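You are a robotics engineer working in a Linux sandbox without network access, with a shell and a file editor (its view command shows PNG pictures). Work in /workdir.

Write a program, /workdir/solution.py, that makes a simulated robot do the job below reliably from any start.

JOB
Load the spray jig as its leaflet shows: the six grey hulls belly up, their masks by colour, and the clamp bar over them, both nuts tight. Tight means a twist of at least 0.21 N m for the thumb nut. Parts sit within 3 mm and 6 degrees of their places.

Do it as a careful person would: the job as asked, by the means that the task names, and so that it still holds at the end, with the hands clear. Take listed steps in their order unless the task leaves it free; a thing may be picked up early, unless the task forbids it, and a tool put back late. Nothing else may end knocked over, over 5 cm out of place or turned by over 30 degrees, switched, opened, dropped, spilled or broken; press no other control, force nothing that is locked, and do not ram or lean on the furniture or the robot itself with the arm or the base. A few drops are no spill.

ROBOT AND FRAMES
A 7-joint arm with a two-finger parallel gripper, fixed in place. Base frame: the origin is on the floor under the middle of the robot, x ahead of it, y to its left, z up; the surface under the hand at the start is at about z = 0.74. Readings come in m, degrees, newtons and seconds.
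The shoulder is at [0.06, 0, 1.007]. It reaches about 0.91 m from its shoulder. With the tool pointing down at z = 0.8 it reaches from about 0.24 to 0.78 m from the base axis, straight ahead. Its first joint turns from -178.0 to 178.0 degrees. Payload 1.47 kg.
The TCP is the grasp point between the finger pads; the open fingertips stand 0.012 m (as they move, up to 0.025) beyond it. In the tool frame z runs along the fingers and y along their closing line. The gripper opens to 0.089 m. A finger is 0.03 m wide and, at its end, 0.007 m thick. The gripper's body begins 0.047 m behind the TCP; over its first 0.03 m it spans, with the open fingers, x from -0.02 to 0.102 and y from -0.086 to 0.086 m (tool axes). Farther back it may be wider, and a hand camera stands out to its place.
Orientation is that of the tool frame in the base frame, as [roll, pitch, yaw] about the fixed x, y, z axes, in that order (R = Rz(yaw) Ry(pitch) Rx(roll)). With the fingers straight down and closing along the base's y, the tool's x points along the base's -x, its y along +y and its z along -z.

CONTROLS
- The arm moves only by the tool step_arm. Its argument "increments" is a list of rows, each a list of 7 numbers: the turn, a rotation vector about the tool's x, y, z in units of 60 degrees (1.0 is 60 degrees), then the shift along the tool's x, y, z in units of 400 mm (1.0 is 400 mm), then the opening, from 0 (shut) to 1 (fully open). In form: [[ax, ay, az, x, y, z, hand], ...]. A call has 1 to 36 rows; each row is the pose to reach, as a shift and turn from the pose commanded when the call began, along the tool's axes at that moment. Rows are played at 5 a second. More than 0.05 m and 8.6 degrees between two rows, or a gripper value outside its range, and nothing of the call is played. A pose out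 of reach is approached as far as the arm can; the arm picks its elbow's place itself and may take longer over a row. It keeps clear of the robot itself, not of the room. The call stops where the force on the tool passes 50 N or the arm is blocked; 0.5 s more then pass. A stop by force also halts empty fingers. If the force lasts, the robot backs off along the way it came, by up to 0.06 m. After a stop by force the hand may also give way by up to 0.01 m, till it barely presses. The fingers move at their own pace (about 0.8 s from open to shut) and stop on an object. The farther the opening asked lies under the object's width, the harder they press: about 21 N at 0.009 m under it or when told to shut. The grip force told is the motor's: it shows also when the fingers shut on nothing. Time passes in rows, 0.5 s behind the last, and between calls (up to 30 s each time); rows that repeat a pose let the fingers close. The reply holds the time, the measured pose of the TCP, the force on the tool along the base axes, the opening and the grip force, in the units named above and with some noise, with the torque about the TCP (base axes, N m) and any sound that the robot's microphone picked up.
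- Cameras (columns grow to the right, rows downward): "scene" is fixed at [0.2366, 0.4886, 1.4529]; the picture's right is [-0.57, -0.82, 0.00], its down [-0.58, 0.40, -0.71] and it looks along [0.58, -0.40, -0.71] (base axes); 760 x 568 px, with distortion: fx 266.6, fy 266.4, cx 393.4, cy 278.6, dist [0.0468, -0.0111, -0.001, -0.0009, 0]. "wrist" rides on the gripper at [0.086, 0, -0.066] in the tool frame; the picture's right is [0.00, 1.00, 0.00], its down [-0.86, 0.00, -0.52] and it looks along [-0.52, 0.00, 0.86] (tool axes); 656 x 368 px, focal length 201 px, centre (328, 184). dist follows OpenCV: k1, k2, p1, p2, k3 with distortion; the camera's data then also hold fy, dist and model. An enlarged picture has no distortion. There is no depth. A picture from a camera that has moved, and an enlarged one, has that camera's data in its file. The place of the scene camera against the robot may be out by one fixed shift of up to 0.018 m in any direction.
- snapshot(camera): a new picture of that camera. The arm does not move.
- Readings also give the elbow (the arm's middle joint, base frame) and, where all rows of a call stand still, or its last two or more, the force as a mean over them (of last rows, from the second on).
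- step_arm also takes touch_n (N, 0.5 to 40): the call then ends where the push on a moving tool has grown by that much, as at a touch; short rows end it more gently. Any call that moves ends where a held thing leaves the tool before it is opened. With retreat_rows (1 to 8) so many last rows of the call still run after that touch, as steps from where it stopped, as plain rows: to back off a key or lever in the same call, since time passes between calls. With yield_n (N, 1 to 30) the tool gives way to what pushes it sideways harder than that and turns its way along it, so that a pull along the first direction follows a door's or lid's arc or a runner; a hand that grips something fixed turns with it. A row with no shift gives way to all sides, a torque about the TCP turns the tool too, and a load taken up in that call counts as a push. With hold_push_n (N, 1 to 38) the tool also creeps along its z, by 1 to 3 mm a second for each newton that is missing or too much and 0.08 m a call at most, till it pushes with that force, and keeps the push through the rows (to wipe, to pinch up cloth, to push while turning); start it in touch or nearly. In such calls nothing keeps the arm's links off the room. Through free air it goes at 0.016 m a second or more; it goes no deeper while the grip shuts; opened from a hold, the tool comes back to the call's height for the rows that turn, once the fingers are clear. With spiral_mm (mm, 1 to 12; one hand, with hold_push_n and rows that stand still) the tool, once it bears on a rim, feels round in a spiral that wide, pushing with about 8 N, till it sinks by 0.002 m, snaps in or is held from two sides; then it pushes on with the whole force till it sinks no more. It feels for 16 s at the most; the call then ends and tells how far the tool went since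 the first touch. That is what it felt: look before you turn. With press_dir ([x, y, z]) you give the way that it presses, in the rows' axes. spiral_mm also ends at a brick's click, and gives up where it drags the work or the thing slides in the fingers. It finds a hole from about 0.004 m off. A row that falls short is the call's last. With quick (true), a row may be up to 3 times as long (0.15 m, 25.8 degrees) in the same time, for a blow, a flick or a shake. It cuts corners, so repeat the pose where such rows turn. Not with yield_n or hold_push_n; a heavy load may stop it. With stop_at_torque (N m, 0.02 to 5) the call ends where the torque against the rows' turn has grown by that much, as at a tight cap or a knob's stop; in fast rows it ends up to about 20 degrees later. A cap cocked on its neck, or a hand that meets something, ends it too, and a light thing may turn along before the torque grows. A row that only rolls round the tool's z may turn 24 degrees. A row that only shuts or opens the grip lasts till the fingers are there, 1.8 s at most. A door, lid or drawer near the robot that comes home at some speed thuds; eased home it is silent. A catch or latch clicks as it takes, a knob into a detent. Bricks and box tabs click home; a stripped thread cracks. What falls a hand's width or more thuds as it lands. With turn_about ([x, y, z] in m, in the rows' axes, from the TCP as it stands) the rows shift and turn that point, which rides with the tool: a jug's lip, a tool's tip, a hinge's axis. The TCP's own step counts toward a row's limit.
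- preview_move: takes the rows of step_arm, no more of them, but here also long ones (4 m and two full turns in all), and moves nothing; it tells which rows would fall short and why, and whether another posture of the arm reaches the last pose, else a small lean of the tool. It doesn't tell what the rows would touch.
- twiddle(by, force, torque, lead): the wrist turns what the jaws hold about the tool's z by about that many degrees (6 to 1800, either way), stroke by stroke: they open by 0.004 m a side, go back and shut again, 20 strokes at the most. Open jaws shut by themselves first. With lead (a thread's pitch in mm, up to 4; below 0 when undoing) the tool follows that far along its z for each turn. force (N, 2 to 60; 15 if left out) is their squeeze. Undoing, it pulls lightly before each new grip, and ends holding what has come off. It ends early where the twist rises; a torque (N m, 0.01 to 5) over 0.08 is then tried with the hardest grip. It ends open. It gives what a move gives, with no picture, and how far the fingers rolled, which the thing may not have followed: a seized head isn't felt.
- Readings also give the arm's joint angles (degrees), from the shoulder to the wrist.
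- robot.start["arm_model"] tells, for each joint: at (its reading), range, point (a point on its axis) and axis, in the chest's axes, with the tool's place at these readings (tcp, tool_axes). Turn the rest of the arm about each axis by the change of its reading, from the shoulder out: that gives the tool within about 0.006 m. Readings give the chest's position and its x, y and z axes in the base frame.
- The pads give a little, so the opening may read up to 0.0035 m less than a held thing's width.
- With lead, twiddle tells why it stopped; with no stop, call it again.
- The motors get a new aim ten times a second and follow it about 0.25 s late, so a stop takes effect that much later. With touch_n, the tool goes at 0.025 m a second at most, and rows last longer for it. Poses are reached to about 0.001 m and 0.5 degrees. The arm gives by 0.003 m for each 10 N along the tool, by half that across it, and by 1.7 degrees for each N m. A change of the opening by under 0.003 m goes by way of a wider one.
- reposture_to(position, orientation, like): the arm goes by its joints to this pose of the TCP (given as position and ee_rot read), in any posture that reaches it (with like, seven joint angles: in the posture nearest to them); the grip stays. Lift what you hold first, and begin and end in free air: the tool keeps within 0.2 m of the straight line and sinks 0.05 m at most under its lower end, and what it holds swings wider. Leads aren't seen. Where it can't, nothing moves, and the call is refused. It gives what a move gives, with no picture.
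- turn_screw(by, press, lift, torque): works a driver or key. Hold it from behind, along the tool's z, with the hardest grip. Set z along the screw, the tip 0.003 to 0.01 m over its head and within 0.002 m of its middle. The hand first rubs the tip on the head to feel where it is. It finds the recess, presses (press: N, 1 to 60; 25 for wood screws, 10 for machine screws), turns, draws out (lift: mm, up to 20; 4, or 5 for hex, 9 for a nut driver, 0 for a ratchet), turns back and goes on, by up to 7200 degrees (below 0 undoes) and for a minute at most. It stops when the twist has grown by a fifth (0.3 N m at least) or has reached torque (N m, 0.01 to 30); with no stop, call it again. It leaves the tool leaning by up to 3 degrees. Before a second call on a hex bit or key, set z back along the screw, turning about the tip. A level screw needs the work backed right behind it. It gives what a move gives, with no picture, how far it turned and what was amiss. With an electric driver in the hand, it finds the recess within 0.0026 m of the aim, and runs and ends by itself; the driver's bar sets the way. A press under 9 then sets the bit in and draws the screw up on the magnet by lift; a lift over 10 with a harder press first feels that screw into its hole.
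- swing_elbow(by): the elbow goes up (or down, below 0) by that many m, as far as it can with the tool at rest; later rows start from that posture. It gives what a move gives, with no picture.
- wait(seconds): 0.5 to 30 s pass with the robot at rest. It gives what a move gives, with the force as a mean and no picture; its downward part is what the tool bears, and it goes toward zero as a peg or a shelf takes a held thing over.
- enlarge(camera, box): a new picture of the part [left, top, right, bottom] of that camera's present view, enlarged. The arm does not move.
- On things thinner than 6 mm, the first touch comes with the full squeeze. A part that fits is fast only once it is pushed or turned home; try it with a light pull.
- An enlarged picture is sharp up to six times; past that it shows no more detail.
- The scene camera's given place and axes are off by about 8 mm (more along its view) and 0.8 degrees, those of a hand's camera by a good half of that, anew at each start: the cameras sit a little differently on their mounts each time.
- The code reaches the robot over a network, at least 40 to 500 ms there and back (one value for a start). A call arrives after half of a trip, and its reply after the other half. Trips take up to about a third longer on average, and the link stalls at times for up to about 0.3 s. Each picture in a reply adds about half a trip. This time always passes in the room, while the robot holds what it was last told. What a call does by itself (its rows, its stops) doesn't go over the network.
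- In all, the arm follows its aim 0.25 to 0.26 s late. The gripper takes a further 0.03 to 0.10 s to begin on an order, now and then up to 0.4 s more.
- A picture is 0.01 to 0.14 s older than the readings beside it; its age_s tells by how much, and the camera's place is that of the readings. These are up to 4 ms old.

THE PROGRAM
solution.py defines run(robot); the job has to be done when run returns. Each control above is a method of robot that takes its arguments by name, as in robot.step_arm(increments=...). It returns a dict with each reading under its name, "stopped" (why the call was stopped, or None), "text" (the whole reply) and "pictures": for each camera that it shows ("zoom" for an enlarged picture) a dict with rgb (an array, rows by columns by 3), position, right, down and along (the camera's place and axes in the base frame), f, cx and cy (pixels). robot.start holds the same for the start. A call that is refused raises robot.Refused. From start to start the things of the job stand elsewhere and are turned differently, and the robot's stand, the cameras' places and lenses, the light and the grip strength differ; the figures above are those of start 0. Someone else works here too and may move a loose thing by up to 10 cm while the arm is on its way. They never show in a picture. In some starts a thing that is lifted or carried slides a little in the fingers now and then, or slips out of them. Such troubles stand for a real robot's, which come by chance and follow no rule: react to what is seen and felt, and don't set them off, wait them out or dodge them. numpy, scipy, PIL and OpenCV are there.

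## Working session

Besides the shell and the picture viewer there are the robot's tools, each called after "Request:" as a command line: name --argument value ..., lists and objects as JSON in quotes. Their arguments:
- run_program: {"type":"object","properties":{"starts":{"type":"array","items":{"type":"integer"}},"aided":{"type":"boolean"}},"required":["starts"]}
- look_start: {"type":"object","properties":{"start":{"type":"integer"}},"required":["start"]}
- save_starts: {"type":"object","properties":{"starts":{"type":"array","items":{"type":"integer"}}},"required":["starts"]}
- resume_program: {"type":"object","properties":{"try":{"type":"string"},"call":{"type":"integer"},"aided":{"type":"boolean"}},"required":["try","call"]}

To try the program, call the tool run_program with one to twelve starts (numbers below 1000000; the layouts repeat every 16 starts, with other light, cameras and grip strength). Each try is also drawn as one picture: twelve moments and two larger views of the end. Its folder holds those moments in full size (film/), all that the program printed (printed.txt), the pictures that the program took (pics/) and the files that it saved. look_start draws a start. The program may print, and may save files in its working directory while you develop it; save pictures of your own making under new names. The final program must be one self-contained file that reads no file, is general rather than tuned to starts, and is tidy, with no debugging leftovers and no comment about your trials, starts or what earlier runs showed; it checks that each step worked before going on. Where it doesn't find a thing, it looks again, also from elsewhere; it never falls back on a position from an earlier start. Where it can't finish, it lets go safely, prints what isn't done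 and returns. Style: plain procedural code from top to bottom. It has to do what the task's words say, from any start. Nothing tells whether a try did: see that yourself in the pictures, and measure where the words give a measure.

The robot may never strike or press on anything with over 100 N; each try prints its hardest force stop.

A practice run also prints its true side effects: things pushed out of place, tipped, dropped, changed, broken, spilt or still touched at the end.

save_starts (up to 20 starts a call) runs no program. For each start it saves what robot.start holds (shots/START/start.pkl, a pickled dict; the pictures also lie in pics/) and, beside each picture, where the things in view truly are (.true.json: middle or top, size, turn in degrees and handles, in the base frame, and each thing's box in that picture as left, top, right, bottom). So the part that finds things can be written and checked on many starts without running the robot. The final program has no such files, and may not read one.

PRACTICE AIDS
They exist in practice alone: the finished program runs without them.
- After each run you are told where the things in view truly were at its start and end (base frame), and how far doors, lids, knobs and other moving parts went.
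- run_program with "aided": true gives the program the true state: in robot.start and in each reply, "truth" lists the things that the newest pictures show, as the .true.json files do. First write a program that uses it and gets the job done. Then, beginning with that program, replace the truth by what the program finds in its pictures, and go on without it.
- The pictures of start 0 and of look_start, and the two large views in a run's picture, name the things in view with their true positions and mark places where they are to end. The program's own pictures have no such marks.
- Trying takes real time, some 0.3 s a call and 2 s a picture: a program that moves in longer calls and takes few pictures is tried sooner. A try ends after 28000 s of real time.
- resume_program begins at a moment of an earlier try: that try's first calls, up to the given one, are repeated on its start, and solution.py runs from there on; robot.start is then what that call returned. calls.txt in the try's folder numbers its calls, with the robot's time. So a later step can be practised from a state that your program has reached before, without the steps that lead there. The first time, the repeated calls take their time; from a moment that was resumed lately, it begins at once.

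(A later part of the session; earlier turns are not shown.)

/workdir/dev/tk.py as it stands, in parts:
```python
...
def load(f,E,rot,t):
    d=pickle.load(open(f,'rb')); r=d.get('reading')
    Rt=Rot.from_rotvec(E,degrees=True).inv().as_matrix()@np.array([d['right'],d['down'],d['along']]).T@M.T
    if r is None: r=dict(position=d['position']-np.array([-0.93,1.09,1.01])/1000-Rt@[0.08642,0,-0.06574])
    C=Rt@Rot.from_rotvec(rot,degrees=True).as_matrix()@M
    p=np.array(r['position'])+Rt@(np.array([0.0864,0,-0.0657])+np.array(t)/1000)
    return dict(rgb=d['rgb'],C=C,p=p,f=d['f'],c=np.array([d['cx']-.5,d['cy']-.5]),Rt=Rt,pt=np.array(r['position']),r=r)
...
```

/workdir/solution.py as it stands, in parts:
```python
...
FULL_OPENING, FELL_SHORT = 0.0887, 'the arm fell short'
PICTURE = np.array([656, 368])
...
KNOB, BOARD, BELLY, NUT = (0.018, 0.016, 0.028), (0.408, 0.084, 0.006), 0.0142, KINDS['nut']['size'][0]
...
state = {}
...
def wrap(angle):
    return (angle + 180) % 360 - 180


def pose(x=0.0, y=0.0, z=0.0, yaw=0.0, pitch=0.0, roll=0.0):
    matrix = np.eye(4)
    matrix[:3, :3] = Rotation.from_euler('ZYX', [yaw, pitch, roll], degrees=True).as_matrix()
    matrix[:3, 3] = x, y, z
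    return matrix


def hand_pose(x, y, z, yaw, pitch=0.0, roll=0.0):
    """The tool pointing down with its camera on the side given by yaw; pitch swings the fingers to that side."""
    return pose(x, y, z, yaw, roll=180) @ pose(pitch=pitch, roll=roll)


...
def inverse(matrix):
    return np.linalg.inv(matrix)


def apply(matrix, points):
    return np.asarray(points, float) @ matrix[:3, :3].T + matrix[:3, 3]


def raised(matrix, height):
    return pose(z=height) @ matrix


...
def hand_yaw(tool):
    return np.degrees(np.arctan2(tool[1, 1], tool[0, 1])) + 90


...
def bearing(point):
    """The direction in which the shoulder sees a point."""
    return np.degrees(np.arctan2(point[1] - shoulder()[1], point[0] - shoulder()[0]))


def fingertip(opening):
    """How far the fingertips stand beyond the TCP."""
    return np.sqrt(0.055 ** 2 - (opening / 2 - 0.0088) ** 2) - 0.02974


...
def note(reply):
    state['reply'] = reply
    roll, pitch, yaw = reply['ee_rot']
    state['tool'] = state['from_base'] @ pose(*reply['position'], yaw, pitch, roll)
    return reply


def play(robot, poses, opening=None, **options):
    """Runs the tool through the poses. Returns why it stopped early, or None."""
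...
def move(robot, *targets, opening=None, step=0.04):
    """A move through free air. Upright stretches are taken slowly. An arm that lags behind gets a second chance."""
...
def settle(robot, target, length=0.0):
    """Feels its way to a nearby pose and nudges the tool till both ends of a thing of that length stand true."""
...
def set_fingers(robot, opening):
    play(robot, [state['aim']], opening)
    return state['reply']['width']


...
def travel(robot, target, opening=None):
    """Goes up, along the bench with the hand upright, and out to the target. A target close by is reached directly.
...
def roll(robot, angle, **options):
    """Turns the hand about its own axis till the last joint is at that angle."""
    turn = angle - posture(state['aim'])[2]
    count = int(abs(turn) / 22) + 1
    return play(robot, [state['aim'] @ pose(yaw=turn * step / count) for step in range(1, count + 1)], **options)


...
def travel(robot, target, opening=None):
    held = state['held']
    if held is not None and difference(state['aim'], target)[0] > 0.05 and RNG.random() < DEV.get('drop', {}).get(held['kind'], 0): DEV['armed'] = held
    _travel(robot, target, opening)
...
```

View /workdir/runs/018_start135/film.png

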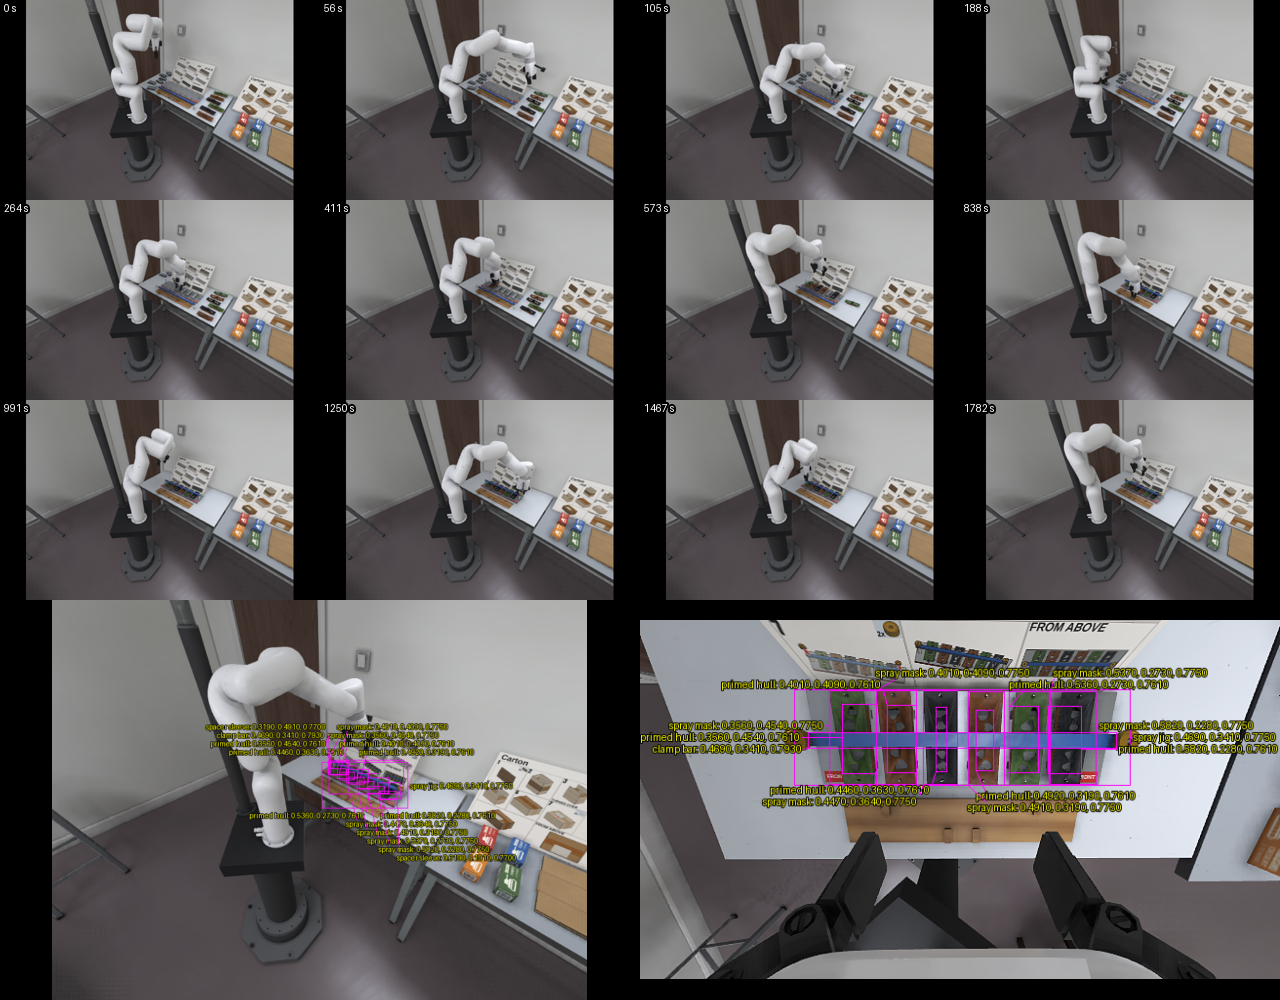

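```bash
cd /workdir; n=$(grep -n "> screw_down" runs/018_start137/log.txt | sed -n 2p | cut -d: -f1); tail -n +$n runs/018_start137/log.txt | grep -v "seated$" | grep -v "photo\|^> nut_h\|search" | sed 's/step //; s/q\[[^]]*\]//; s/mean force: \[[^]]*\]; //; s/  */ /g' | cut -c1-200 | head -90; cat dev/nutexp.py | head -40
```

```text
> screw_down t1125
 c514 t1127 2 [-208.7 -4.4 879.4] hy-13.5 l0.9 F[-0.4 -0.4 0.3] Tz-0.02 w34.7/0 m0.48,52,132 
 c515 t1135 36 [-210.1 -27.7 850.8] hy-109.3 l0.2 F[-0.9 0.8 -0.4] Tz0.00 w39.8/0 m0.46,48,-131 
 c516 t1136 3 [-208.1 -4.2 848.5] hy-109.4 l0.1 F[ 0.2 -0.2 0.4] Tz-0.02 w39.8/0 m0.48,49,-132 
< nut_height H 5.80
 c518 t1138 1 [-208.1 -4.3 848.6] hy-109.4 l0.2 F[ 0.5 -0.2 0.8] Tz0.03 w39.8/0 m0.48,49,-132 
 c519 t1139 3 [-208.6 -4.4 833.8] hy-109.4 l0.1 F[ 0.4 -0.3 0. ] Tz0.00 w39.8/0 m0.48,47,-132 touch 
 c520 t1140 1 [-208.7 -4.1 835.4] hy-109.4 l0.2 F[-0.4 -0.7 -0.7] Tz0.02 w39.8/0 m0.48,47,-132 
 c521 t1142 1 [-207.1 -4.4 835.4] hy-109.4 l0.2 F[0.1 0.4 0.2] Tz-0.02 w39.9/0 m0.48,47,-132 
 c522 t1142 1 [-208.1 -5.4 835.4] hy-109.4 l0.2 F[-0.5 -0.5 0.2] Tz0.02 w39.7/0 m0.48,47,-132 
 c523 t1144 1 [-207.9 -5.3 835.4] hy-109.4 l0.2 F[ 0.1 -0.2 -0.1] Tz0.00 w39.7/0 m0.48,47,-132 
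 c524 t1145 1 [-208.1 -4.4 835.1] hy-109.4 l0.1 F[ 0.7 -1.4 0.1] Tz-0.02 w27.6/8 m0.48,47,-132 
 c525 t1148 13 [-208. -4.6 834.3] hy-14.0 l0.1 F[ 1.9 -1.3 1.2] Tz0.01 w27.6/8 m0.48,47,132 hold_ stop_ 
 c526 t1150 1 [-209.1 -5. 833.3] hy-13.5 l0.1 F[-0.3 -0.2 0.4] Tz0.02 w40.5/0 m0.48,47,132 
< nut_height H 4.63
 c528 t1154 13 [-208.6 -5.6 832.8] hy-109.1 l0.1 F[-0.1 -1.2 -0.3] Tz-0.05 w40.5/0 m0.48,47,-132 
 c529 t1155 1 [-208.5 -5.3 833. ] hy-109.4 l0.4 F[-1. 0.1 -0.5] Tz-0.01 w40.5/0 m0.48,47,-132 touch 
 c530 t1156 1 [-209.3 -4.8 832.9] hy-109.4 l0.4 F[ 0.2 0.7 -0.4] Tz0.03 w40.5/0 m0.48,47,-132 
 c531 t1157 1 [-207.8 -5.1 833.9] hy-109.4 l0.4 F[ 0.7 0.3 -0.1] Tz0.03 w40.5/0 m0.48,47,-132 
 c532 t1159 1 [-208.3 -5. 833.8] hy-109.4 l0.4 F[0.3 0.1 0.2] Tz0.03 w27.9/9 m0.48,47,-132 
 c533 t1162 13 [-207.7 -4.6 832.6] hy-14.2 l0.1 F[0.6 0.2 2.4] Tz0.03 w27.9/10 m0.48,47,132 hold_ stop_ 
 c534 t1163 1 [-207.7 -5. 831. ] hy-13.7 l0.2 F[-1.2 0. -0.5] Tz-0.05 w40.5/0 m0.48,47,131 
< nut_height H 4.34
 c536 t1167 13 [-208.4 -6.5 832.4] hy-109.4 l0.2 F[ 0.3 0.2 -0.8] Tz-0.04 w40.5/0 m0.48,47,-132 
 c537 t1168 1 [-208.9 -5.5 832.2] hy-109.6 l0.3 F[0.6 0.1 0. ] Tz-0.01 w40.5/0 m0.48,47,-132 touch 
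 c538 t1169 1 [-209.2 -4.9 833.3] hy-109.1 l0.3 F[-0.2 0.5 -0.2] Tz-0.02 w40.5/0 m0.48,47,-132 
 c539 t1170 1 [-207.5 -4.6 832.7] hy-109.6 l0.3 F[-0.5 -0.5 0.7] Tz0.02 w40.5/0 m0.48,47,-132 
 c540 t1172 1 [-207.7 -4.7 832.8] hy-109.5 l0.3 F[ 0.1 0.1 -0.1] Tz-0.04 w40.5/0 m0.48,47,-132 
 c541 t1172 1 [-208.3 -3.8 834.3] hy-109.5 l0.3 F[ 0.3 0. -0.4] Tz0.01 w40.5/0 m0.48,47,-132 
 c542 t1174 1 [-208.1 -4.1 834.1] hy-109.1 l0.3 F[-0.3 0.3 -0.4] Tz-0.02 w28.0/9 m0.48,47,-132 
 c543 t1178 13 [-208.3 -4.4 832.6] hy-13.7 l0.1 F[-0.8 -0.5 2.8] Tz0.00 w27.6/9 m0.48,47,132 hold_ stop_ 
 c544 t1179 1 [-208.5 -4.5 831.6] hy-13.8 l0.1 F[-0.3 -0.1 0.6] Tz0.01 w40.2/0 m0.48,47,132 
< nut_height H 3.72
 c546 t1183 13 [-209.2 -4.6 831.5] hy-109.2 l0.0 F[-0.3 1.1 0.4] Tz-0.02 w40.2/0 m0.48,47,-132 
 c547 t1184 1 [-209.1 -4.8 831.5] hy-109.5 l0.1 F[ 0.7 -0.2 -0.1] Tz-0.01 w40.2/0 m0.48,47,-131 touch 
 c548 t1185 1 [-208.2 -4.3 833.2] hy-109.5 l0.1 F[0.5 0. 0.2] Tz0.00 w40.2/0 m0.48,47,-131 
 c549 t1187 1 [-208.3 -4.4 833.3] hy-109.5 l0.1 F[-0.7 -0.9 0.4] Tz-0.04 w28.0/9 m0.48,47,-131 
 c550 t1190 12 [-208.2 -4.5 832.1] hy-13.5 l0.2 F[ 0.5 -0.8 2.5] Tz0.03 w28.0/9 m0.48,47,131 hold_ stop_ 
 c551 t1192 1 [-208.2 -4.6 830.9] hy-13.5 l0.2 F[-0.4 0.3 0.4] Tz-0.02 w40.5/0 m0.48,47,131 
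< nut_height H 2.65
 c553 t1195 12 [-208.6 -5.3 831.2] hy-109.3 l0.1 F[ 0. -0.6 0.2] Tz-0.01 w40.5/0 m0.48,47,-132 
 c554 t1196 1 [-208.1 -5.1 831.2] hy-109.6 l0.0 F[-0.6 0. -0.4] Tz-0.01 w40.5/0 m0.48,47,-131 touch 
 c555 t1198 1 [-208.4 -5. 830. ] hy-109.6 l0.1 F[0.5 0. 0.9] Tz0.05 w27.6/10 m0.48,47,-132 
 c556 t1202 12 [-207.8 -4.8 829.3] hy-13.7 l0.0 F[-0.3 -0.7 2.8] Tz0.04 w27.6/9 m0.48,47,132 hold_ stop_ 
 c557 t1203 1 [-207.6 -4.6 827.4] hy-13.4 l0.0 F[ 0. -0.2 0.2] Tz0.01 w40.5/0 m0.48,46,131 
< nut_height H 2.02
 c559 t1206 13 [-208.6 -3.6 828.6] hy-109.0 l0.2 F[ 0.6 1.1 -0.5] Tz0.02 w40.5/0 m0.48,47,-132 
 c560 t1208 1 [-209.6 -4.6 830.3] hy-109.3 l0.3 F[ 0.3 0.4 -0.1] Tz0.00 w40.5/0 m0.48,47,-131 touch 
 c561 t1209 1 [-208.8 -5.7 831.4] hy-109.3 l0.2 F[0. 0.2 0. ] Tz0.00 w40.5/0 m0.48,47,-131 
 c562 t1210 1 [-208.2 -4.3 831.1] hy-109.3 l0.3 F[-0.6 -0.1 0.2] Tz-0.04 w40.5/0 m0.48,47,-132 
 c563 t1211 1 [-208.6 -5.1 830.4] hy-109.6 l0.0 F[ 0.1 -0.7 0.4] Tz0.02 w28.1/9 m0.48,47,-131 
 c564 t1214 12 [-207.7 -4.8 829.6] hy-13.5 l0.2 F[ 1.8 -1.5 2.3] Tz0.01 w28.1/9 m0.48,47,132 hold_ stop_ 
 c565 t1216 1 [-208.3 -4.6 828. ] hy-13.4 l0.1 F[ 0.4 0. -0.7] Tz-0.01 w40.5/0 m0.48,47,131 
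< nut_height H 1.23
 c567 t1220 13 [-208.3 -4.1 828.4] hy-109.2 l0.0 F[-0.2 -0.4 0.2] Tz0.00 w40.5/0 m0.48,47,-132 
 c568 t1221 1 [-208.4 -5.4 829.4] hy-109.4 l0.0 F[-0.3 0. 0.6] Tz0.02 w40.5/0 m0.48,47,-132 touch 
 c569 t1222 1 [-209.3 -4.3 830.6] hy-109.4 l0.0 F[0.4 0.2 0. ] Tz-0.03 w40.5/0 m0.48,47,-131 
 c570 t1223 1 [-207.4 -5.1 829.1] hy-109.4 l0.0 F[0.3 1.4 0.1] Tz0.03 w40.5/0 m0.48,47,-132 
 c571 t1224 1 [-208.8 -5.1 829.8] hy-109.4 l0.0 F[ 0.5 -1.4 0.6] Tz0.01 w40.5/0 m0.48,47,-131 
 c572 t1226 1 [-208.4 -5.1 829.9] hy-109.4 l0.0 F[ 0.8 -0.1 0.4] Tz0.00 w28.2/9 m0.48,47,-132 
 c573 t1291 twid 0 [-207.8 -4.5 827.6] hy19.6 l0.1 F[-0.2 -0.1 0.5] Tz0.01 w42.0/0 m0.48,46,98 by force torqu lead 
 fingers rolled: 771.0; strokes: 8
 c574 t1293 1 [-207.7 -4.4 827.6] hy19.6 l0.1 F[-0.4 -0.3 0.1] Tz-0.02 w40.0/0 m0.48,46,98 
< nut_height H 0.33
 c576 t1296 11 [-208.3 -4.3 827. ] hy-109.2 l0.3 F[-0.5 0.4 0.4] Tz-0.01 w40.0/0 m0.48,46,-132 
 c577 t1297 1 [-209.1 -5. 829.3] hy-109.5 l0.3 F[ 0.6 -1.2 -0.6] Tz-0.04 w40.0/0 m0.48,46,-132 touch 
 c578 t1298 1 [-208.6 -3.2 829.1] hy-109.6 l0.3 F[ 0.5 -0.6 -0.3] Tz0.00 w40.0/0 m0.48,46,-132 
 c579 t1299 1 [-208.1 -4.7 829.1] hy-109.5 l0.3 F[-0.1 0.4 -0.8] Tz0.03 w40.0/0 m0.48,46,-132 
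 c580 t1300 1 [-208. -4.6 829.2] hy-109.5 l0.3 F[0.4 0.6 0.4] Tz0.04 w27.3/9 m0.48,46,-132 
 c581 t1354 twid 0 [-208.3 -5. 828.3] hy74.3 l0.1 F[-0.2 -0.9 -0.6] Tz0.01 w42.0/0 m0.48,46,44 by force torqu lead it turns too hard, or the strokes slip, at about 0.27 N m 
 fingers rolled: 525.0; strokes: 7; stopped: it turns too hard, or the strokes slip, at about 0.27 N m
 c582 t1356 1 [-208.3 -5. 828.3] hy74.3 l0.1 F[ 0.1 -0.8 1.1] Tz0.00 w40.3/0 m0.48,46,44 
< nut_height H 0.16
 c584 t1359 9 [-208.5 -5. 828.4] hy-109.6 l0.2 F[-0.3 0.3 -0.1] Tz0.01 w40.3/0 m0.48,46,-131 
 c585 t1360 1 [-207.9 -4.2 829.5] hy-109.4 l0.2 F[ 0. -0.2 0.1] Tz-0.01 w40.3/0 m0.48,46,-132 touch 
 c586 t1362 1 [-207.9 -4.2 829.4] hy-109.4 l0.2 F[-0.6 0.2 1.3] Tz-0.01 w28.1/9 m0.48,46,-132 
 c587 t1432 twid 0 [-207.4 -3.9 827.8] hy-168.8 l0.3 F[-1. 1.3 0. ] Tz-0.03 w41.8/0 m0.48,47,-72 by force torqu lead 
 fingers rolled: 779.0; strokes: 8
 c588 t1434 1 [-207.4 -3.9 827.8] hy-168.8 l0.3 F[-0.4 0.1 0.1] Tz0.01 w39.9/0 m0.48,47,-72 
< nut_height H -0.16
 c590 t1436 3 [-207.4 -4.1 827.9] hy-109.5 l0.4 F[-0.6 -0.5 0.4] Tz0.01 w40.5/0 m0.48,47,-131 
 c591 t1437 1 [-208.2 -4.8 828.7] hy-109.6 l0.4 F[ 0. -0.5 0.3] Tz0.03 w40.5/0 m0.48,47,-131 touch 
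 c592 t1438 1 [-207.8 -4.2 828.9] hy-109.6 l0.2 F[-0.1 0.4 -0.4] Tz-0.05 w27.8/8 m0.48,47,-132 
 c593 t1508 twid 0 [-208.5 -5.6 827.3] hy0.2 l0.4 F[ 0. -0.3 -0.5] Tz0.00 w42.1/0 m0.48,46,117 by force torqu lead 
 fingers rolled: 610.0; strokes: 9
 c594 t1509 1 [-208.5 -5.6 827.3] hy0.2 l0.4 F[-0.3 0.2 -0.3] Tz0.00 w40.0/0 m0.48,46,117 
< nut_height H -0.16
 c596 t1513 12 [-208.5 -5. 828. ] hy-110.1 l0.2 F[-0.2 -0.7 -0.3] Tz0.02 w40.0/0 m0.48,46,-131 
 c597 t1514 1 [-208.6 -5. 829.7] hy-109.6 l0.2 F[-0.3 0.6 -0.5] Tz0.04 w40.0/0 m0.48,46,-131 touch 
 c598 t1515 1 [-208.6 -4.9 828.5] hy-109.7 l0.2 F[-0.5 0.4 0. ] Tz0.00 w40.0/0 m0.48,46,-131 
DEV['stages'] = ('sleeve', 'bar', 'washer', 'nut'); DEV['nuts'] = 0
def nut_height(robot, nut, seat):
    nut['pose'] = raised(seat, 0.003)
    nut['pose'], s = search(photograph(robot, body_points(nut), 0.008), nut, seat, (0.001, 0.001, 0.006, 0, 0, 0))
    return nut['pose'][2, 3] - seat[2, 3]
def screw_down(robot, nut):
    DEV['nuts'] += 1
    seat = state['jig'] @ nut['seat']['pose']
    log('> screw_down', now())
    for stroke in range(3 if DEV['nuts'] == 1 else 14):
        angle = STROKE / 2 - posture(state['aim'])[2]
        count = int(angle / 20) + 1
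        stopped = play(robot, [state['aim'] @ pose(yaw=angle * (k + 1) / count) for k in range(count)], hold_push_n=3, stop_at_torque=0.12)
        state.update(aim=state['tool'], held=None)
        set_fingers(robot, nut['width'] + 0.01)
        h = nut_height(robot, nut, seat); log('HEIGHT %.2f' % (h * 1000))
        if h < 0.0007 or (DEV['nuts'] == 1 and stroke == 2): break
        regrip(robot, nut, STROKE / 2, nut['width'] - 0.004)
    regrip(robot, nut, 0, nut['width'] - 0.004)
    for k in range(4):
        r = note(robot.twiddle(by=1440, force=15 if DEV['nuts'] == 1 else 40, torque=0.3, lead=1)); state['aim'] = state['tool']; state['opening'] = r['width']
        log('KEYS', {k: v for k, v in r.items() if k not in ('text', 'pictures', 'joint angles', 'elbow', 'chest position', 'chest axes', 'position', 'ee_rot')})
        h = nut_height(robot, nut, seat); log('HEIGHT %.2f' % (h * 1000))
        if h < 0.0005 and k: break
    set_fingers(robot, nut['width'] + 0.01)
    move(robot, raised(state['aim'], HOVER))
def put_in_place(robot, _p=put_in_place):
    part = state['held']
    if part['kind'] != 'bar': return _p(robot)
    part['seat'] = insert(robot); release(robot)
```

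```bash
cd /workdir; tail -2 runs/018_start137/calls.txt; ls runs/018_start137/v*.pkl | tail -1; cat src/*.py > solution.py; python - <<'E' >> solution.py
import pickle,glob,numpy as np
d=pickle.load(open(sorted(glob.glob('/workdir/runs/018_start137/v*.pkl'))[-1],'rb'))['state']
print('FB=np.array(%r); JIG=np.array(%r); MOUNT=np.array(%r)'%(d['from_base'].tolist(),d['jig'].tolist(),d['mount'].tolist()))
print('''
def run(robot):
    state.update(from_base=FB, jig=JIG, mount=MOUNT, offsets=[], white=np.float32([180, 180, 180]), focal=201.3, opening=FULL_OPENING, held=None, board=None, parts=[], seats=[], doubts=[])
    note(robot.start); state['aim'] = state['tool']
    for stud, ways in ((-0.212, (-1, 1, -1)), (0.212, (1, -1, 1))):
        x, y, z = apply(JIG, [stud, 0, 0.801])
        start = hand_pose(x, y, z + 0.003 + fingertip(NUT), bearing((x, y)))
        travel(robot, raised(start, 0.03), NUT + 0.012)
        settle(robot, start)
        for way in ways:
            set_fingers(robot, 0); print('nut', stud, 'way', way, 'grip', state['reply']['finger_force'], state['reply']['width'])
            out = []
            for turn in [1.5] * 8 + [4] * 8 + [8] * 5:
                play(robot, [state['aim'] @ pose(yaw=way * turn)])
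                out.append('%.2f' % np.mean([state['reply']['torque'][2]] + [note(robot.wait(seconds=0.5))['torque'][2] for _ in range(1)]))
            print(' '.join(out))
            set_fingers(robot, NUT + 0.012)
        move(robot, raised(state['aim'], 0.04))
''')
E
```

```text
606 1610.6 s enlarge
607 1611.1 s enlarge
runs/018_start137/v117.pkl
```

Request:
resume_program --try "018_start137" --call 607

```text
start 137: the program ran to its end; ended at 1942 s after 273 calls; force stops 0; side effects: none; picture: runs/019_start137/film.png
truly, at the start (base frame, m): spray jig middle [0.363, 0.377, 0.775], turned -45.0 degrees; primed hull middle [-0.022, 0.52, 0.749], turned -37.0 degrees; primed hull middle [0.091, 0.534, 0.749], turned -55.0 degrees; primed hull middle [0.151, 0.583, 0.749], turned -43.0 degrees; primed hull middle [0.173, 0.66, 0.749], turned -43.0 degrees; primed hull middle [0.206, 0.729, 0.749], turned -47.0 degrees; primed hull middle [0.275, 0.757, 0.749], turned -49.0 degrees; spray mask middle [0.608, 0.121, 0.754], turned -46.0 degrees; spray mask middle [0.49, 0.019, 0.754], turned 130.0 degrees; spray mask middle [0.614, 0.017, 0.754], turned 137.0 degrees; spray mask middle [0.696, 0.242, 0.754], turned -41.0 degrees; spray mask middle [0.802, 0.238, 0.754], turned -41.0 degrees; spray mask middle [0.639, 0.191, 0.754], turned -38.0 degrees; clamp bar middle [0.279, 0.296, 0.758], turned -44.0 degrees; spacer sleeve middle [0.071, 0.431, 0.758], turned -19.0 degrees; thick washer middle [0.223, 0.274, 0.755], turned 136.0 degrees
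truly, at the end (base frame, m): spray jig middle [0.362, 0.377, 0.775], turned -45.0 degrees; primed hull middle [0.476, 0.265, 0.761], turned 45.0 degrees; primed hull middle [0.43, 0.309, 0.761], turned 45.0 degrees; primed hull middle [0.383, 0.352, 0.761], turned 45.0 degrees; primed hull middle [0.339, 0.399, 0.761], turned 45.0 degrees; primed hull middle [0.294, 0.444, 0.761], turned 45.0 degrees; primed hull middle [0.248, 0.489, 0.761], turned 45.0 degrees; spray mask middle [0.248, 0.489, 0.775], turned 45.0 degrees; spray mask middle [0.294, 0.445, 0.775], turned -135.0 degrees; spray mask middle [0.34, 0.399, 0.775], turned -135.0 degrees; spray mask middle [0.385, 0.354, 0.775], turned 45.0 degrees; spray mask middle [0.43, 0.309, 0.775], turned -135.0 degrees; spray mask middle [0.476, 0.264, 0.775], turned 45.0 degrees; clamp bar middle [0.362, 0.377, 0.793], turned -45.0 degrees; spacer sleeve middle [0.212, 0.527, 0.77], turned -32.0 degrees; spacer sleeve middle [0.512, 0.226, 0.77], turned -177.0 degrees
nut -0.212 way -1 grip 23.2 0.0276
-0.14 -0.10 -0.11 -0.14 -0.15 -0.13 -0.14 -0.07 -0.10 -0.15 -0.18 -0.11 -0.07 -0.12 -0.10 -0.11 -0.11 -0.11 -0.17 -0.04 -0.10
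nut -0.212 way 1 grip 22.8 0.028
0.12 0.11 0.14 0.12 0.17 0.17 0.16 0.15 0.08 0.12 0.16 0.07 0.10 0.15 0.14 0.14 0.13 0.08 0.14 0.08 0.17
nut -0.212 way -1 grip 22.9 0.028
-0.13 -0.10 -0.09 -0.08 -0.14 -0.15 -0.15 -0.09 -0.08 -0.09 -0.14 -0.12 -0.07 -0.12 -0.10 -0.10 -0.13 -0.04 -0.12 -0.07 -0.09
nut 0.212 way 1 grip 23.2 0.0277
0.19 0.12 0.15 0.14 0.15 0.17 0.12 0.13 0.20 0.15 0.09 0.08 0.13 0.12 0.13 0.12 0.17 0.12 0.09 0.11 0.06
nut 0.212 way -1 grip 22.8 0.0278
-0.11 -0.15 -0.14 -0.10 -0.10 -0.11 -0.07 -0.12 -0.14 -0.09 -0.06 -0.11 -0.12 -0.11 -0.08 -0.07 -0.14 -0.13 -0.17 -0.03 -0.06
nut 0.212 way 1 grip 22.9 0.0278
0.14 0.10 0.12 0.07 0.10 0.14 0.14 0.12 0.12 0.05 0.08 0.12 0.13 0.08 0.10 0.14 0.11 0.16 0.08 0.11 0.07
```

```bash
cd /workdir; python - <<'E'
s=open('solution.py').read()
i=s.rindex("    for stud, ways in")
s=s[:i]+'''    for stud in (-0.212, 0.212):
        x, y, z = apply(JIG, [stud, 0, 0.801])
        start = hand_pose(x, y, z + 0.003 + fingertip(NUT), bearing((x, y)))
        travel(robot, raised(start, 0.03), NUT + 0.012)
        settle(robot, start)
        for way, step, limit in ((-1, 4, 0.15), (-1, 4, 0.2), (-1, 4, 0.25), (1, 4, 0.15), (1, 4, 0.2), (1, 4, 0.25), (1, 15, 0.25), (-1, 15, 0.25)):
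            set_fingers(robot, 0); a = hand_yaw(state['tool'])
            stopped = play(robot, [state['aim'] @ pose(yaw=way * step * k) for k in range(1, 7)], stop_at_torque=limit)
            print('nut', stud, 'way', way, step, limit, 'turned %.0f' % wrap(hand_yaw(state['tool']) - a), bool(stopped), state['reply']['torque'][2], [note(robot.wait(seconds=0.5))['torque'][2] for _ in range(3)], state['reply']['finger_force'])
            set_fingers(robot, NUT + 0.012)
        move(robot, raised(state['aim'], 0.04))
'''
open('solution.py','w').write(s)
E
```

```text
(no output)
```

Request:
resume_program --try "018_start137" --call 607

```text
start 137: the program ran to its end; ended at 1764 s after 104 calls; force stops 0; side effects: none; picture: runs/020_start137/film.png
truly, at the start (base frame, m): spray jig middle [0.363, 0.377, 0.775], turned -45.0 degrees; primed hull middle [-0.022, 0.52, 0.749], turned -37.0 degrees; primed hull middle [0.091, 0.534, 0.749], turned -55.0 degrees; primed hull middle [0.151, 0.583, 0.749], turned -43.0 degrees; primed hull middle [0.173, 0.66, 0.749], turned -43.0 degrees; primed hull middle [0.206, 0.729, 0.749], turned -47.0 degrees; primed hull middle [0.275, 0.757, 0.749], turned -49.0 degrees; spray mask middle [0.608, 0.121, 0.754], turned -46.0 degrees; spray mask middle [0.49, 0.019, 0.754], turned 130.0 degrees; spray mask middle [0.614, 0.017, 0.754], turned 137.0 degrees; spray mask middle [0.696, 0.242, 0.754], turned -41.0 degrees; spray mask middle [0.802, 0.238, 0.754], turned -41.0 degrees; spray mask middle [0.639, 0.191, 0.754], turned -38.0 degrees; clamp bar middle [0.279, 0.296, 0.758], turned -44.0 degrees; spacer sleeve middle [0.071, 0.431, 0.758], turned -19.0 degrees; thick washer middle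 [0.223, 0.274, 0.755], turned 136.0 degrees
truly, at the end (base frame, m): spray jig middle [0.362, 0.376, 0.775], turned -45.0 degrees; primed hull middle [0.476, 0.264, 0.761], turned 45.0 degrees; primed hull middle [0.43, 0.309, 0.761], turned 45.0 degrees; primed hull middle [0.383, 0.352, 0.761], turned 45.0 degrees; primed hull middle [0.339, 0.399, 0.761], turned 45.0 degrees; primed hull middle [0.294, 0.444, 0.761], turned 45.0 degrees; primed hull middle [0.248, 0.489, 0.761], turned 45.0 degrees; spray mask middle [0.248, 0.489, 0.775], turned 45.0 degrees; spray mask middle [0.294, 0.445, 0.775], turned -135.0 degrees; spray mask middle [0.34, 0.399, 0.775], turned -135.0 degrees; spray mask middle [0.385, 0.354, 0.775], turned 45.0 degrees; spray mask middle [0.43, 0.309, 0.775], turned -135.0 degrees; spray mask middle [0.476, 0.264, 0.775], turned 45.0 degrees; clamp bar middle [0.362, 0.377, 0.793], turned -45.0 degrees; spacer sleeve middle [0.212, 0.527, 0.77], turned -32.0 degrees; spacer sleeve middle [0.512, 0.226, 0.77], turned -177.0 degrees
nut -0.212 way -1 4 0.15 turned 2 True 0.14 [0.1, 0.1, 0.03] 22.8
nut -0.212 way -1 4 0.2 turned 4 True 0.11 [-0.04, 0.12, 0.06] 22.6
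nut -0.212 way -1 4 0.25 turned 24 False -0.1 [-0.03, -0.04, 0.04] 23.2
nut -0.212 way 1 4 0.15 turned -1 True -0.09 [-0.02, 0.01, 0.02] 22.7
nut -0.212 way 1 4 0.2 turned -2 True -0.11 [0.01, 0.05, 0.03] 22.5
nut -0.212 way 1 4 0.25 turned -24 False 0.16 [0.09, 0.1, 0.0] 22.5
nut -0.212 way 1 15 0.25 turned -90 False 0.15 [0.08, 0.04, -0.01] 23.2
nut -0.212 way -1 15 0.25 turned 90 False -0.14 [-0.09, -0.08, -0.01] 23.3
nut 0.212 way -1 4 0.15 turned 7 True 0.15 [0.04, 0.04, 0.06] 22.8
nut 0.212 way -1 4 0.2 turned 1 True 0.16 [0.02, -0.01, -0.16] 23.2
nut 0.212 way -1 4 0.25 turned 24 False -0.12 [-0.14, 0.07, -0.06] 22.9
nut 0.212 way 1 4 0.15 turned -2 True -0.15 [-0.08, 0.01, 0.04] 22.8
nut 0.212 way 1 4 0.2 turned -2 True -0.1 [-0.16, -0.02, -0.07] 23.0
nut 0.212 way 1 4 0.25 turned -24 False 0.13 [-0.05, 0.06, -0.1] 23.0
nut 0.212 way 1 15 0.25 turned -21 True -0.16 [-0.04, -0.05, -0.08] 23.4
nut 0.212 way -1 15 0.25 turned 90 False -0.06 [-0.05, 0.01, -0.01] 22.6
```

```bash
cd /workdir; python - <<'E'
s=open('solution.py').read()
i=s.rindex("    for stud in (-0.212")
s=s[:i]+'''    def nut(full=False):
        r = robot.enlarge(camera='wrist', box=[300, 150, 356, 182]) if 0 else robot.snapshot(camera='wrist')
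        t = [t for t in r.get('truth', []) if t['name'] == 'thumb nut']
        t = sorted(t, key=lambda t: np.linalg.norm(apply(FB, t['centre'])[:2] - state['tool'][:2, 3]))[:1]
        return t if full or not t else (t[0]['yaw'], t[0]['centre'][2])
    for stud in (-0.212, 0.212):
        x, y, z = apply(JIG, [stud, 0, 0.801])
        start = hand_pose(x, y, z + 0.003 + fingertip(NUT), bearing((x, y)))
        travel(robot, raised(start, 0.03), NUT + 0.012)
        settle(robot, start)
        print(nut(True))
        for by, tq in ((30, 0.3), (-30, 0.15), (-30, 0.2), (-30, 0.24), (-30, 0.28), (-30, 0.35), (-30, 0.35), (120, 0.15), (120, 0.2), (120, 0.24), (120, 0.28)):
            r = note(robot.twiddle(by=by, force=15, torque=tq, lead=1 if by > 0 else -1)); state['aim'] = state['tool']
            print(by, tq, r['stopped'], r['text'][r['text'].find('fingers rolled'):][:40].replace('\\n', ' '), nut())
            set_fingers(robot, NUT + 0.012); roll(robot, 0); settle(robot, start)
        move(robot, raised(state['aim'], 0.04))
'''
open('solution.py','w').write(s)
E
```

```text
(no output)
```

Request:
resume_program --try "018_start137" --call 607 --aided true

```text
start 137: the program ran to its end; ended at 1983 s after 145 calls; force stops 0; side effects: none; picture: runs/021_start137/film.png
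truly, at the start (base frame, m): spray jig middle [0.363, 0.377, 0.775], turned -45.0 degrees; primed hull middle [-0.022, 0.52, 0.749], turned -37.0 degrees; primed hull middle [0.091, 0.534, 0.749], turned -55.0 degrees; primed hull middle [0.151, 0.583, 0.749], turned -43.0 degrees; primed hull middle [0.173, 0.66, 0.749], turned -43.0 degrees; primed hull middle [0.206, 0.729, 0.749], turned -47.0 degrees; primed hull middle [0.275, 0.757, 0.749], turned -49.0 degrees; spray mask middle [0.608, 0.121, 0.754], turned -46.0 degrees; spray mask middle [0.49, 0.019, 0.754], turned 130.0 degrees; spray mask middle [0.614, 0.017, 0.754], turned 137.0 degrees; spray mask middle [0.696, 0.242, 0.754], turned -41.0 degrees; spray mask middle [0.802, 0.238, 0.754], turned -41.0 degrees; spray mask middle [0.639, 0.191, 0.754], turned -38.0 degrees; clamp bar middle [0.279, 0.296, 0.758], turned -44.0 degrees; spacer sleeve middle [0.071, 0.431, 0.758], turned -19.0 degrees; thick washer middle [0.223, 0.274, 0.755], turned 136.0 degrees
truly, at the end (base frame, m): spray jig middle [0.362, 0.376, 0.775], turned -45.0 degrees; primed hull middle [0.476, 0.264, 0.761], turned 45.0 degrees; primed hull middle [0.43, 0.309, 0.761], turned 45.0 degrees; primed hull middle [0.383, 0.352, 0.761], turned 45.0 degrees; primed hull middle [0.339, 0.399, 0.761], turned 45.0 degrees; primed hull middle [0.294, 0.444, 0.761], turned 45.0 degrees; primed hull middle [0.248, 0.489, 0.761], turned 45.0 degrees; spray mask middle [0.248, 0.489, 0.775], turned 45.0 degrees; spray mask middle [0.294, 0.445, 0.775], turned -135.0 degrees; spray mask middle [0.34, 0.399, 0.775], turned -135.0 degrees; spray mask middle [0.385, 0.354, 0.775], turned 45.0 degrees; spray mask middle [0.43,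 0.309, 0.775], turned -135.0 degrees; spray mask middle [0.476, 0.264, 0.775], turned 45.0 degrees; clamp bar middle [0.362, 0.377, 0.793], turned -45.0 degrees; spacer sleeve middle [0.212, 0.527, 0.77], turned -32.0 degrees; spacer sleeve middle [0.512, 0.226, 0.77], turned -177.0 degrees
[]
30 0.3 None fingers rolled: 30.0 strokes: 1 []
-30 0.15 the twist at the wrist rose to the torque asked for fingers rolled: -1.0 strokes: 2 stopped: []
-30 0.2 the twist at the wrist rose to the torque asked for fingers rolled: -1.0 strokes: 2 stopped: []
-30 0.24 None fingers rolled: -30.0 strokes: 2 []
-30 0.28 None fingers rolled: -30.0 strokes: 2 []
-30 0.35 None fingers rolled: -30.0 strokes: 1 []
-30 0.35 None fingers rolled: -30.0 strokes: 1 []
120 0.15 the twist at the wrist rose to the torque asked for fingers rolled: 1.0 strokes: 2 stopped:  []
120 0.2 the twist at the wrist rose to the torque asked for fingers rolled: 2.0 strokes: 2 stopped:  []
120 0.24 the twist at the wrist rose to the torque asked for fingers rolled: 15.0 strokes: 2 stopped: []
120 0.28 None fingers rolled: 120.0 strokes: 2 []
[]
30 0.3 None fingers rolled: 30.0 strokes: 1 []
-30 0.15 the twist at the wrist rose to the torque asked for fingers rolled: -1.0 strokes: 2 stopped: []
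-30 0.2 the twist at the wrist rose to the torque asked for fingers rolled: -16.0 strokes: 2 stopped []
-30 0.24 None fingers rolled: -30.0 strokes: 2 []
-30 0.28 None fingers rolled: -30.0 strokes: 1 []
-30 0.35 None fingers rolled: -30.0 strokes: 1 []
-30 0.35 None fingers rolled: -30.0 strokes: 1 []
120 0.15 the twist at the wrist rose to the torque asked for fingers rolled: 1.0 strokes: 2 stopped:  []
120 0.2 None fingers rolled: 120.0 strokes: 2 []
120 0.24 the twist at the wrist rose to the torque asked for fingers rolled: 89.0 strokes: 2 stopped: []
120 0.28 None fingers rolled: 120.0 strokes: 2 []
```

```bash
cd /workdir; python - <<'E'
s=open('solution.py').read()
i=s.rindex("    def nut(full")
s=s[:i]+'''    def nut(full=False):
        p = apply(inverse(state['tool'] @ MOUNT), [x, y, z + 0.01]); u, v = (p[:2] / p[2] * 201.3 + PICTURE / 2).astype(int).tolist()
        r = robot.enlarge(camera='wrist', box=[u - 14, v - 8, u + 14, v + 8])
        t = [t for t in r.get('truth', []) if t['name'] == 'thumb nut']
        t = sorted(t, key=lambda t: np.linalg.norm(apply(FB, t['centre'])[:2] - state['tool'][:2, 3]))[:1]
        return (t, [t['name'] for t in r.get('truth', [])]) if full or not t else (t[0]['yaw'], t[0]['centre'][2])
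    for stud in (-0.212,):
        x, y, z = apply(JIG, [stud, 0, 0.801])
        start = hand_pose(x, y, z + 0.003 + fingertip(NUT), bearing((x, y)))
        travel(robot, raised(start, 0.03), NUT + 0.012)
        settle(robot, start)
        print(nut(True))
        for by, tq in ((30, 0.3), (-30, 0.35), (-90, 0.35), (120, 0.28)):
            r = note(robot.twiddle(by=by, force=15, torque=tq, lead=1 if by > 0 else -1)); state['aim'] = state['tool']
            print(by, tq, r['stopped'], r['text'][r['text'].find('fingers rolled'):][:40].replace('\\n', ' '), nut())
            set_fingers(robot, NUT + 0.012); roll(robot, 0); settle(robot, start)
        move(robot, raised(state['aim'], 0.04))
'''
open('solution.py','w').write(s)
E
```

```text
(no output)
```

Request:
resume_program --try "018_start137" --call 607 --aided true

```text
start 137: the program ran to its end; ended at 1680 s after 27 calls; force stops 0; side effects: none; picture: runs/022_start137/film.png
truly, at the start (base frame, m): spray jig middle [0.363, 0.377, 0.775], turned -45.0 degrees; primed hull middle [-0.022, 0.52, 0.749], turned -37.0 degrees; primed hull middle [0.091, 0.534, 0.749], turned -55.0 degrees; primed hull middle [0.151, 0.583, 0.749], turned -43.0 degrees; primed hull middle [0.173, 0.66, 0.749], turned -43.0 degrees; primed hull middle [0.206, 0.729, 0.749], turned -47.0 degrees; primed hull middle [0.275, 0.757, 0.749], turned -49.0 degrees; spray mask middle [0.608, 0.121, 0.754], turned -46.0 degrees; spray mask middle [0.49, 0.019, 0.754], turned 130.0 degrees; spray mask middle [0.614, 0.017, 0.754], turned 137.0 degrees; spray mask middle [0.696, 0.242, 0.754], turned -41.0 degrees; spray mask middle [0.802, 0.238, 0.754], turned -41.0 degrees; spray mask middle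 [0.639, 0.191, 0.754], turned -38.0 degrees; clamp bar middle [0.279, 0.296, 0.758], turned -44.0 degrees; spacer sleeve middle [0.071, 0.431, 0.758], turned -19.0 degrees; thick washer middle [0.223, 0.274, 0.755], turned 136.0 degrees
truly, at the end (base frame, m): spray jig middle [0.362, 0.376, 0.775], turned -45.0 degrees; primed hull middle [0.476, 0.264, 0.761], turned 45.0 degrees; primed hull middle [0.43, 0.309, 0.761], turned 45.0 degrees; primed hull middle [0.383, 0.352, 0.761], turned 45.0 degrees; primed hull middle [0.339, 0.399, 0.761], turned 45.0 degrees; primed hull middle [0.294, 0.444, 0.761], turned 45.0 degrees; primed hull middle [0.248, 0.489, 0.761], turned 45.0 degrees; spray mask middle [0.248, 0.489, 0.775], turned 45.0 degrees; spray mask middle [0.294, 0.444, 0.775], turned -135.0 degrees; spray mask middle [0.339, 0.399, 0.775], turned -135.0 degrees; spray mask middle [0.385, 0.354, 0.775], turned 45.0 degrees; spray mask middle [0.43, 0.309, 0.775], turned -135.0 degrees; spray mask middle [0.476, 0.264, 0.775], turned 45.0 degrees; clamp bar middle [0.362, 0.377, 0.793], turned -45.0 degrees; spacer sleeve middle [0.211, 0.526, 0.77], turned -31.0 degrees; spacer sleeve middle [0.512, 0.226, 0.77], turned -177.0 degrees
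([], ['spray jig', 'primed hull', 'primed hull', 'primed hull', 'primed hull', 'primed hull', 'primed hull', 'spray mask', 'spray mask', 'spray mask', 'spray mask', 'spray mask', 'spray mask', 'clamp bar', 'spacer sleeve', 'spacer sleeve'])
30 0.3 None fingers rolled: 30.0 strokes: 1 ([], ['spray jig', 'primed hull', 'primed hull', 'primed hull', 'primed hull', 'primed hull', 'primed hull', 'spray mask', 'spray mask', 'spray mask', 'spray mask', 'spray mask', 'spray mask', 'clamp bar', 'spacer sleeve', 'spacer sleeve'])
-30 0.35 None fingers rolled: -30.0 strokes: 1 ([], ['spray jig', 'primed hull', 'primed hull', 'primed hull', 'primed hull', 'primed hull', 'primed hull', 'spray mask', 'spray mask', 'spray mask', 'spray mask', 'spray mask', 'spray mask', 'clamp bar', 'spacer sleeve', 'spacer sleeve'])
-90 0.35 None fingers rolled: -90.0 strokes: 2 ([], ['spray jig', 'primed hull', 'primed hull', 'primed hull', 'primed hull', 'primed hull', 'primed hull', 'spray mask', 'spray mask', 'spray mask', 'spray mask', 'spray mask', 'spray mask', 'clamp bar', 'spacer sleeve', 'spacer sleeve'])
120 0.28 None fingers rolled: 120.0 strokes: 3 ([], ['spray jig', 'primed hull', 'primed hull', 'primed hull', 'primed hull', 'primed hull', 'primed hull', 'spray mask', 'spray mask', 'spray mask', 'spray mask', 'spray mask', 'spray mask', 'clamp bar', 'spacer sleeve', 'spacer sleeve'])
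```

```bash
cd /workdir; python - <<'E'
s=open('solution.py').read()
i=s.rindex("    def nut(full")
s=s[:i]+'''    def nut(full=False):
        roll(robot, 115); roll(robot, 115)
        r = robot.snapshot(camera='wrist')
        t = [t for t in r.get('truth', []) if t['name'] in ('thumb nut', 'thick washer')]
        roll(robot, 0); settle(robot, start)
        return (t, len(r['truth'])) if full or not t else [(t['yaw'], t['centre'][2]) for t in t]
    for stud in (-0.212,):
        x, y, z = apply(JIG, [stud, 0, 0.801])
        start = hand_pose(x, y, z + 0.003 + fingertip(NUT), bearing((x, y)))
        travel(robot, raised(start, 0.03), NUT + 0.012)
        settle(robot, start)
        print(nut(True))
        for by, tq in ((30, 0.3), (300, 0.3), (-30, 0.35), (-90, 0.35), (-200, 0.35), (-200, 0.35), (120, 0.15), (120, 0.15), (120, 0.15), (120, 0.2), (120, 0.24), (120, 0.28), (300, 0.3)):
            r = note(robot.twiddle(by=by, force=15, torque=tq, lead=1 if by > 0 else -1)); state['aim'] = state['tool']
            set_fingers(robot, NUT + 0.012)
            print(by, tq, r['stopped'], r['text'][r['text'].find('fingers rolled'):][:34].replace('\\n', ' '), nut())
        move(robot, raised(state['aim'], 0.04))
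'''
open('solution.py','w').write(s)
E
```

```text
(no output)
```

Request:
resume_program --try "018_start137" --call 607 --aided true

```text
start 137: the program ran to its end; ended at 1954 s after 106 calls; force stops 0; side effects: none; picture: runs/023_start137/film.png
truly, at the start (base frame, m): spray jig middle [0.363, 0.377, 0.775], turned -45.0 degrees; primed hull middle [-0.022, 0.52, 0.749], turned -37.0 degrees; primed hull middle [0.091, 0.534, 0.749], turned -55.0 degrees; primed hull middle [0.151, 0.583, 0.749], turned -43.0 degrees; primed hull middle [0.173, 0.66, 0.749], turned -43.0 degrees; primed hull middle [0.206, 0.729, 0.749], turned -47.0 degrees; primed hull middle [0.275, 0.757, 0.749], turned -49.0 degrees; spray mask middle [0.608, 0.121, 0.754], turned -46.0 degrees; spray mask middle [0.49, 0.019, 0.754], turned 130.0 degrees; spray mask middle [0.614, 0.017, 0.754], turned 137.0 degrees; spray mask middle [0.696, 0.242, 0.754], turned -41.0 degrees; spray mask middle [0.802, 0.238, 0.754], turned -41.0 degrees; spray mask middle [0.639, 0.191, 0.754], turned -38.0 degrees; clamp bar middle [0.279, 0.296, 0.758], turned -44.0 degrees; spacer sleeve middle [0.071, 0.431, 0.758], turned -19.0 degrees; thick washer middle [0.223, 0.274, 0.755], turned 136.0 degrees
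truly, at the end (base frame, m): spray jig middle [0.361, 0.376, 0.775], turned -45.0 degrees; primed hull middle [0.476, 0.264, 0.761], turned 45.0 degrees; primed hull middle [0.43, 0.309, 0.761], turned 45.0 degrees; primed hull middle [0.383, 0.352, 0.761], turned 45.0 degrees; primed hull middle [0.339, 0.399, 0.761], turned 45.0 degrees; primed hull middle [0.294, 0.444, 0.761], turned 45.0 degrees; primed hull middle [0.248, 0.489, 0.761], turned 45.0 degrees; spray mask middle [0.247, 0.489, 0.775], turned 45.0 degrees; spray mask middle [0.293, 0.444, 0.775], turned -135.0 degrees; spray mask middle [0.339, 0.399, 0.775], turned -135.0 degrees; spray mask middle [0.384, 0.354, 0.775], turned 45.0 degrees; spray mask middle [0.43, 0.309, 0.775], turned -135.0 degrees; spray mask middle [0.476, 0.264, 0.775], turned 45.0 degrees; clamp bar middle [0.361, 0.377, 0.793], turned -45.0 degrees; spacer sleeve middle [0.211, 0.526, 0.77], turned -31.0 degrees; spacer sleeve middle [0.512, 0.226, 0.77], turned -176.0 degrees
([], 16)
30 0.3 None fingers rolled: 30.0 strokes: 1 ([], 16)
300 0.3 None fingers rolled: 300.0 strokes: 5 ([], 16)
-30 0.35 None fingers rolled: -30.0 strokes: 1 ([], 16)
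-90 0.35 None fingers rolled: -90.0 strokes: 2 ([], 16)
-200 0.35 None fingers rolled: -200.0 strokes: 4 ([], 16)
-200 0.35 None fingers rolled: -200.0 strokes: 4 ([], 16)
120 0.15 the twist at the wrist rose to the torque asked for fingers rolled: 11.0 strokes: 2 st ([], 16)
120 0.15 None fingers rolled: 120.0 strokes: 2 ([], 16)
120 0.15 None fingers rolled: 120.0 strokes: 3 ([], 16)
120 0.2 the twist at the wrist rose to the torque asked for fingers rolled: 2.0 strokes: 2 sto ([], 16)
120 0.24 None fingers rolled: 120.0 strokes: 2 ([], 16)
120 0.28 None fingers rolled: 120.0 strokes: 2 ([], 16)
300 0.3 None fingers rolled: 300.0 strokes: 5 ([], 16)
```

```bash
cd /workdir; ls runs/023_start137 runs/023_start137/pics | head -30; python - <<'E'
import pickle,glob,collections
for f in sorted(glob.glob('/workdir/runs/011_start100/*.pkl'))[:40]:
    d=pickle.load(open(f,'rb'))
    if d.get('truth'): print(f[-14:], len(d['truth']), dict(collections.Counter(t['name'].split()[-1] for t in d['truth'])))
for f in sorted(glob.glob('/workdir/runs/011_start100/*.pkl')):
    d=pickle.load(open(f,'rb'))
    t=[t for t in d.get('truth') or [] if 'nut' in t['name']]
    if t: print(t[0]); break
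E
```

```text
runs/023_start137:
calls.txt
film
film.png
pics
printed.txt
solution.py

runs/023_start137/pics:
670_zoom.json
670_zoom.png
676_wrist.json
676_wrist.png
683_wrist.json
683_wrist.png
690_wrist.json
690_wrist.png
699_wrist.json
699_wrist.png
708_wrist.json
708_wrist.png
715_wrist.json
715_wrist.png
723_wrist.json
723_wrist.png
731_wrist.json
731_wrist.png
738_wrist.json
738_wrist.png
746_wrist.json
tart100/c0.pkl 16 {'jig': 1, 'hull': 6, 'mask': 6, 'bar': 1, 'sleeve': 1, 'washer': 1}
tart100/c1.pkl 16 {'jig': 1, 'hull': 6, 'mask': 6, 'bar': 1, 'sleeve': 1, 'washer': 1}
tart100/c2.pkl 16 {'jig': 1, 'hull': 6, 'mask': 6, 'bar': 1, 'sleeve': 1, 'washer': 1}
tart100/c3.pkl 16 {'jig': 1, 'hull': 6, 'mask': 6, 'bar': 1, 'sleeve': 1, 'washer': 1}
tart100/c4.pkl 16 {'jig': 1, 'hull': 6, 'mask': 6, 'bar': 1, 'sleeve': 1, 'washer': 1}
tart100/c5.pkl 16 {'jig': 1, 'hull': 6, 'mask': 6, 'bar': 1, 'sleeve': 1, 'washer': 1}
rt100/leaf.pkl 16 {'jig': 1, 'hull': 6, 'mask': 6, 'bar': 1, 'sleeve': 1, 'washer': 1}
rt100/left.pkl 16 {'jig': 1, 'hull': 6, 'mask': 6, 'bar': 1, 'sleeve': 1, 'washer': 1}
art100/mid.pkl 16 {'jig': 1, 'hull': 6, 'mask': 6, 'bar': 1, 'sleeve': 1, 'washer': 1}
t100/right.pkl 16 {'jig': 1, 'hull': 6, 'mask': 6, 'bar': 1, 'sleeve': 1, 'washer': 1}
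100/scan15.pkl 16 {'jig': 1, 'hull': 6, 'mask': 6, 'bar': 1, 'sleeve': 1, 'washer': 1}
100/scan50.pkl 16 {'jig': 1, 'hull': 6, 'mask': 6, 'bar': 1, 'sleeve': 1, 'washer': 1}
art100/top.pkl 16 {'jig': 1, 'hull': 6, 'mask': 6, 'bar': 1, 'sleeve': 1, 'washer': 1}
```

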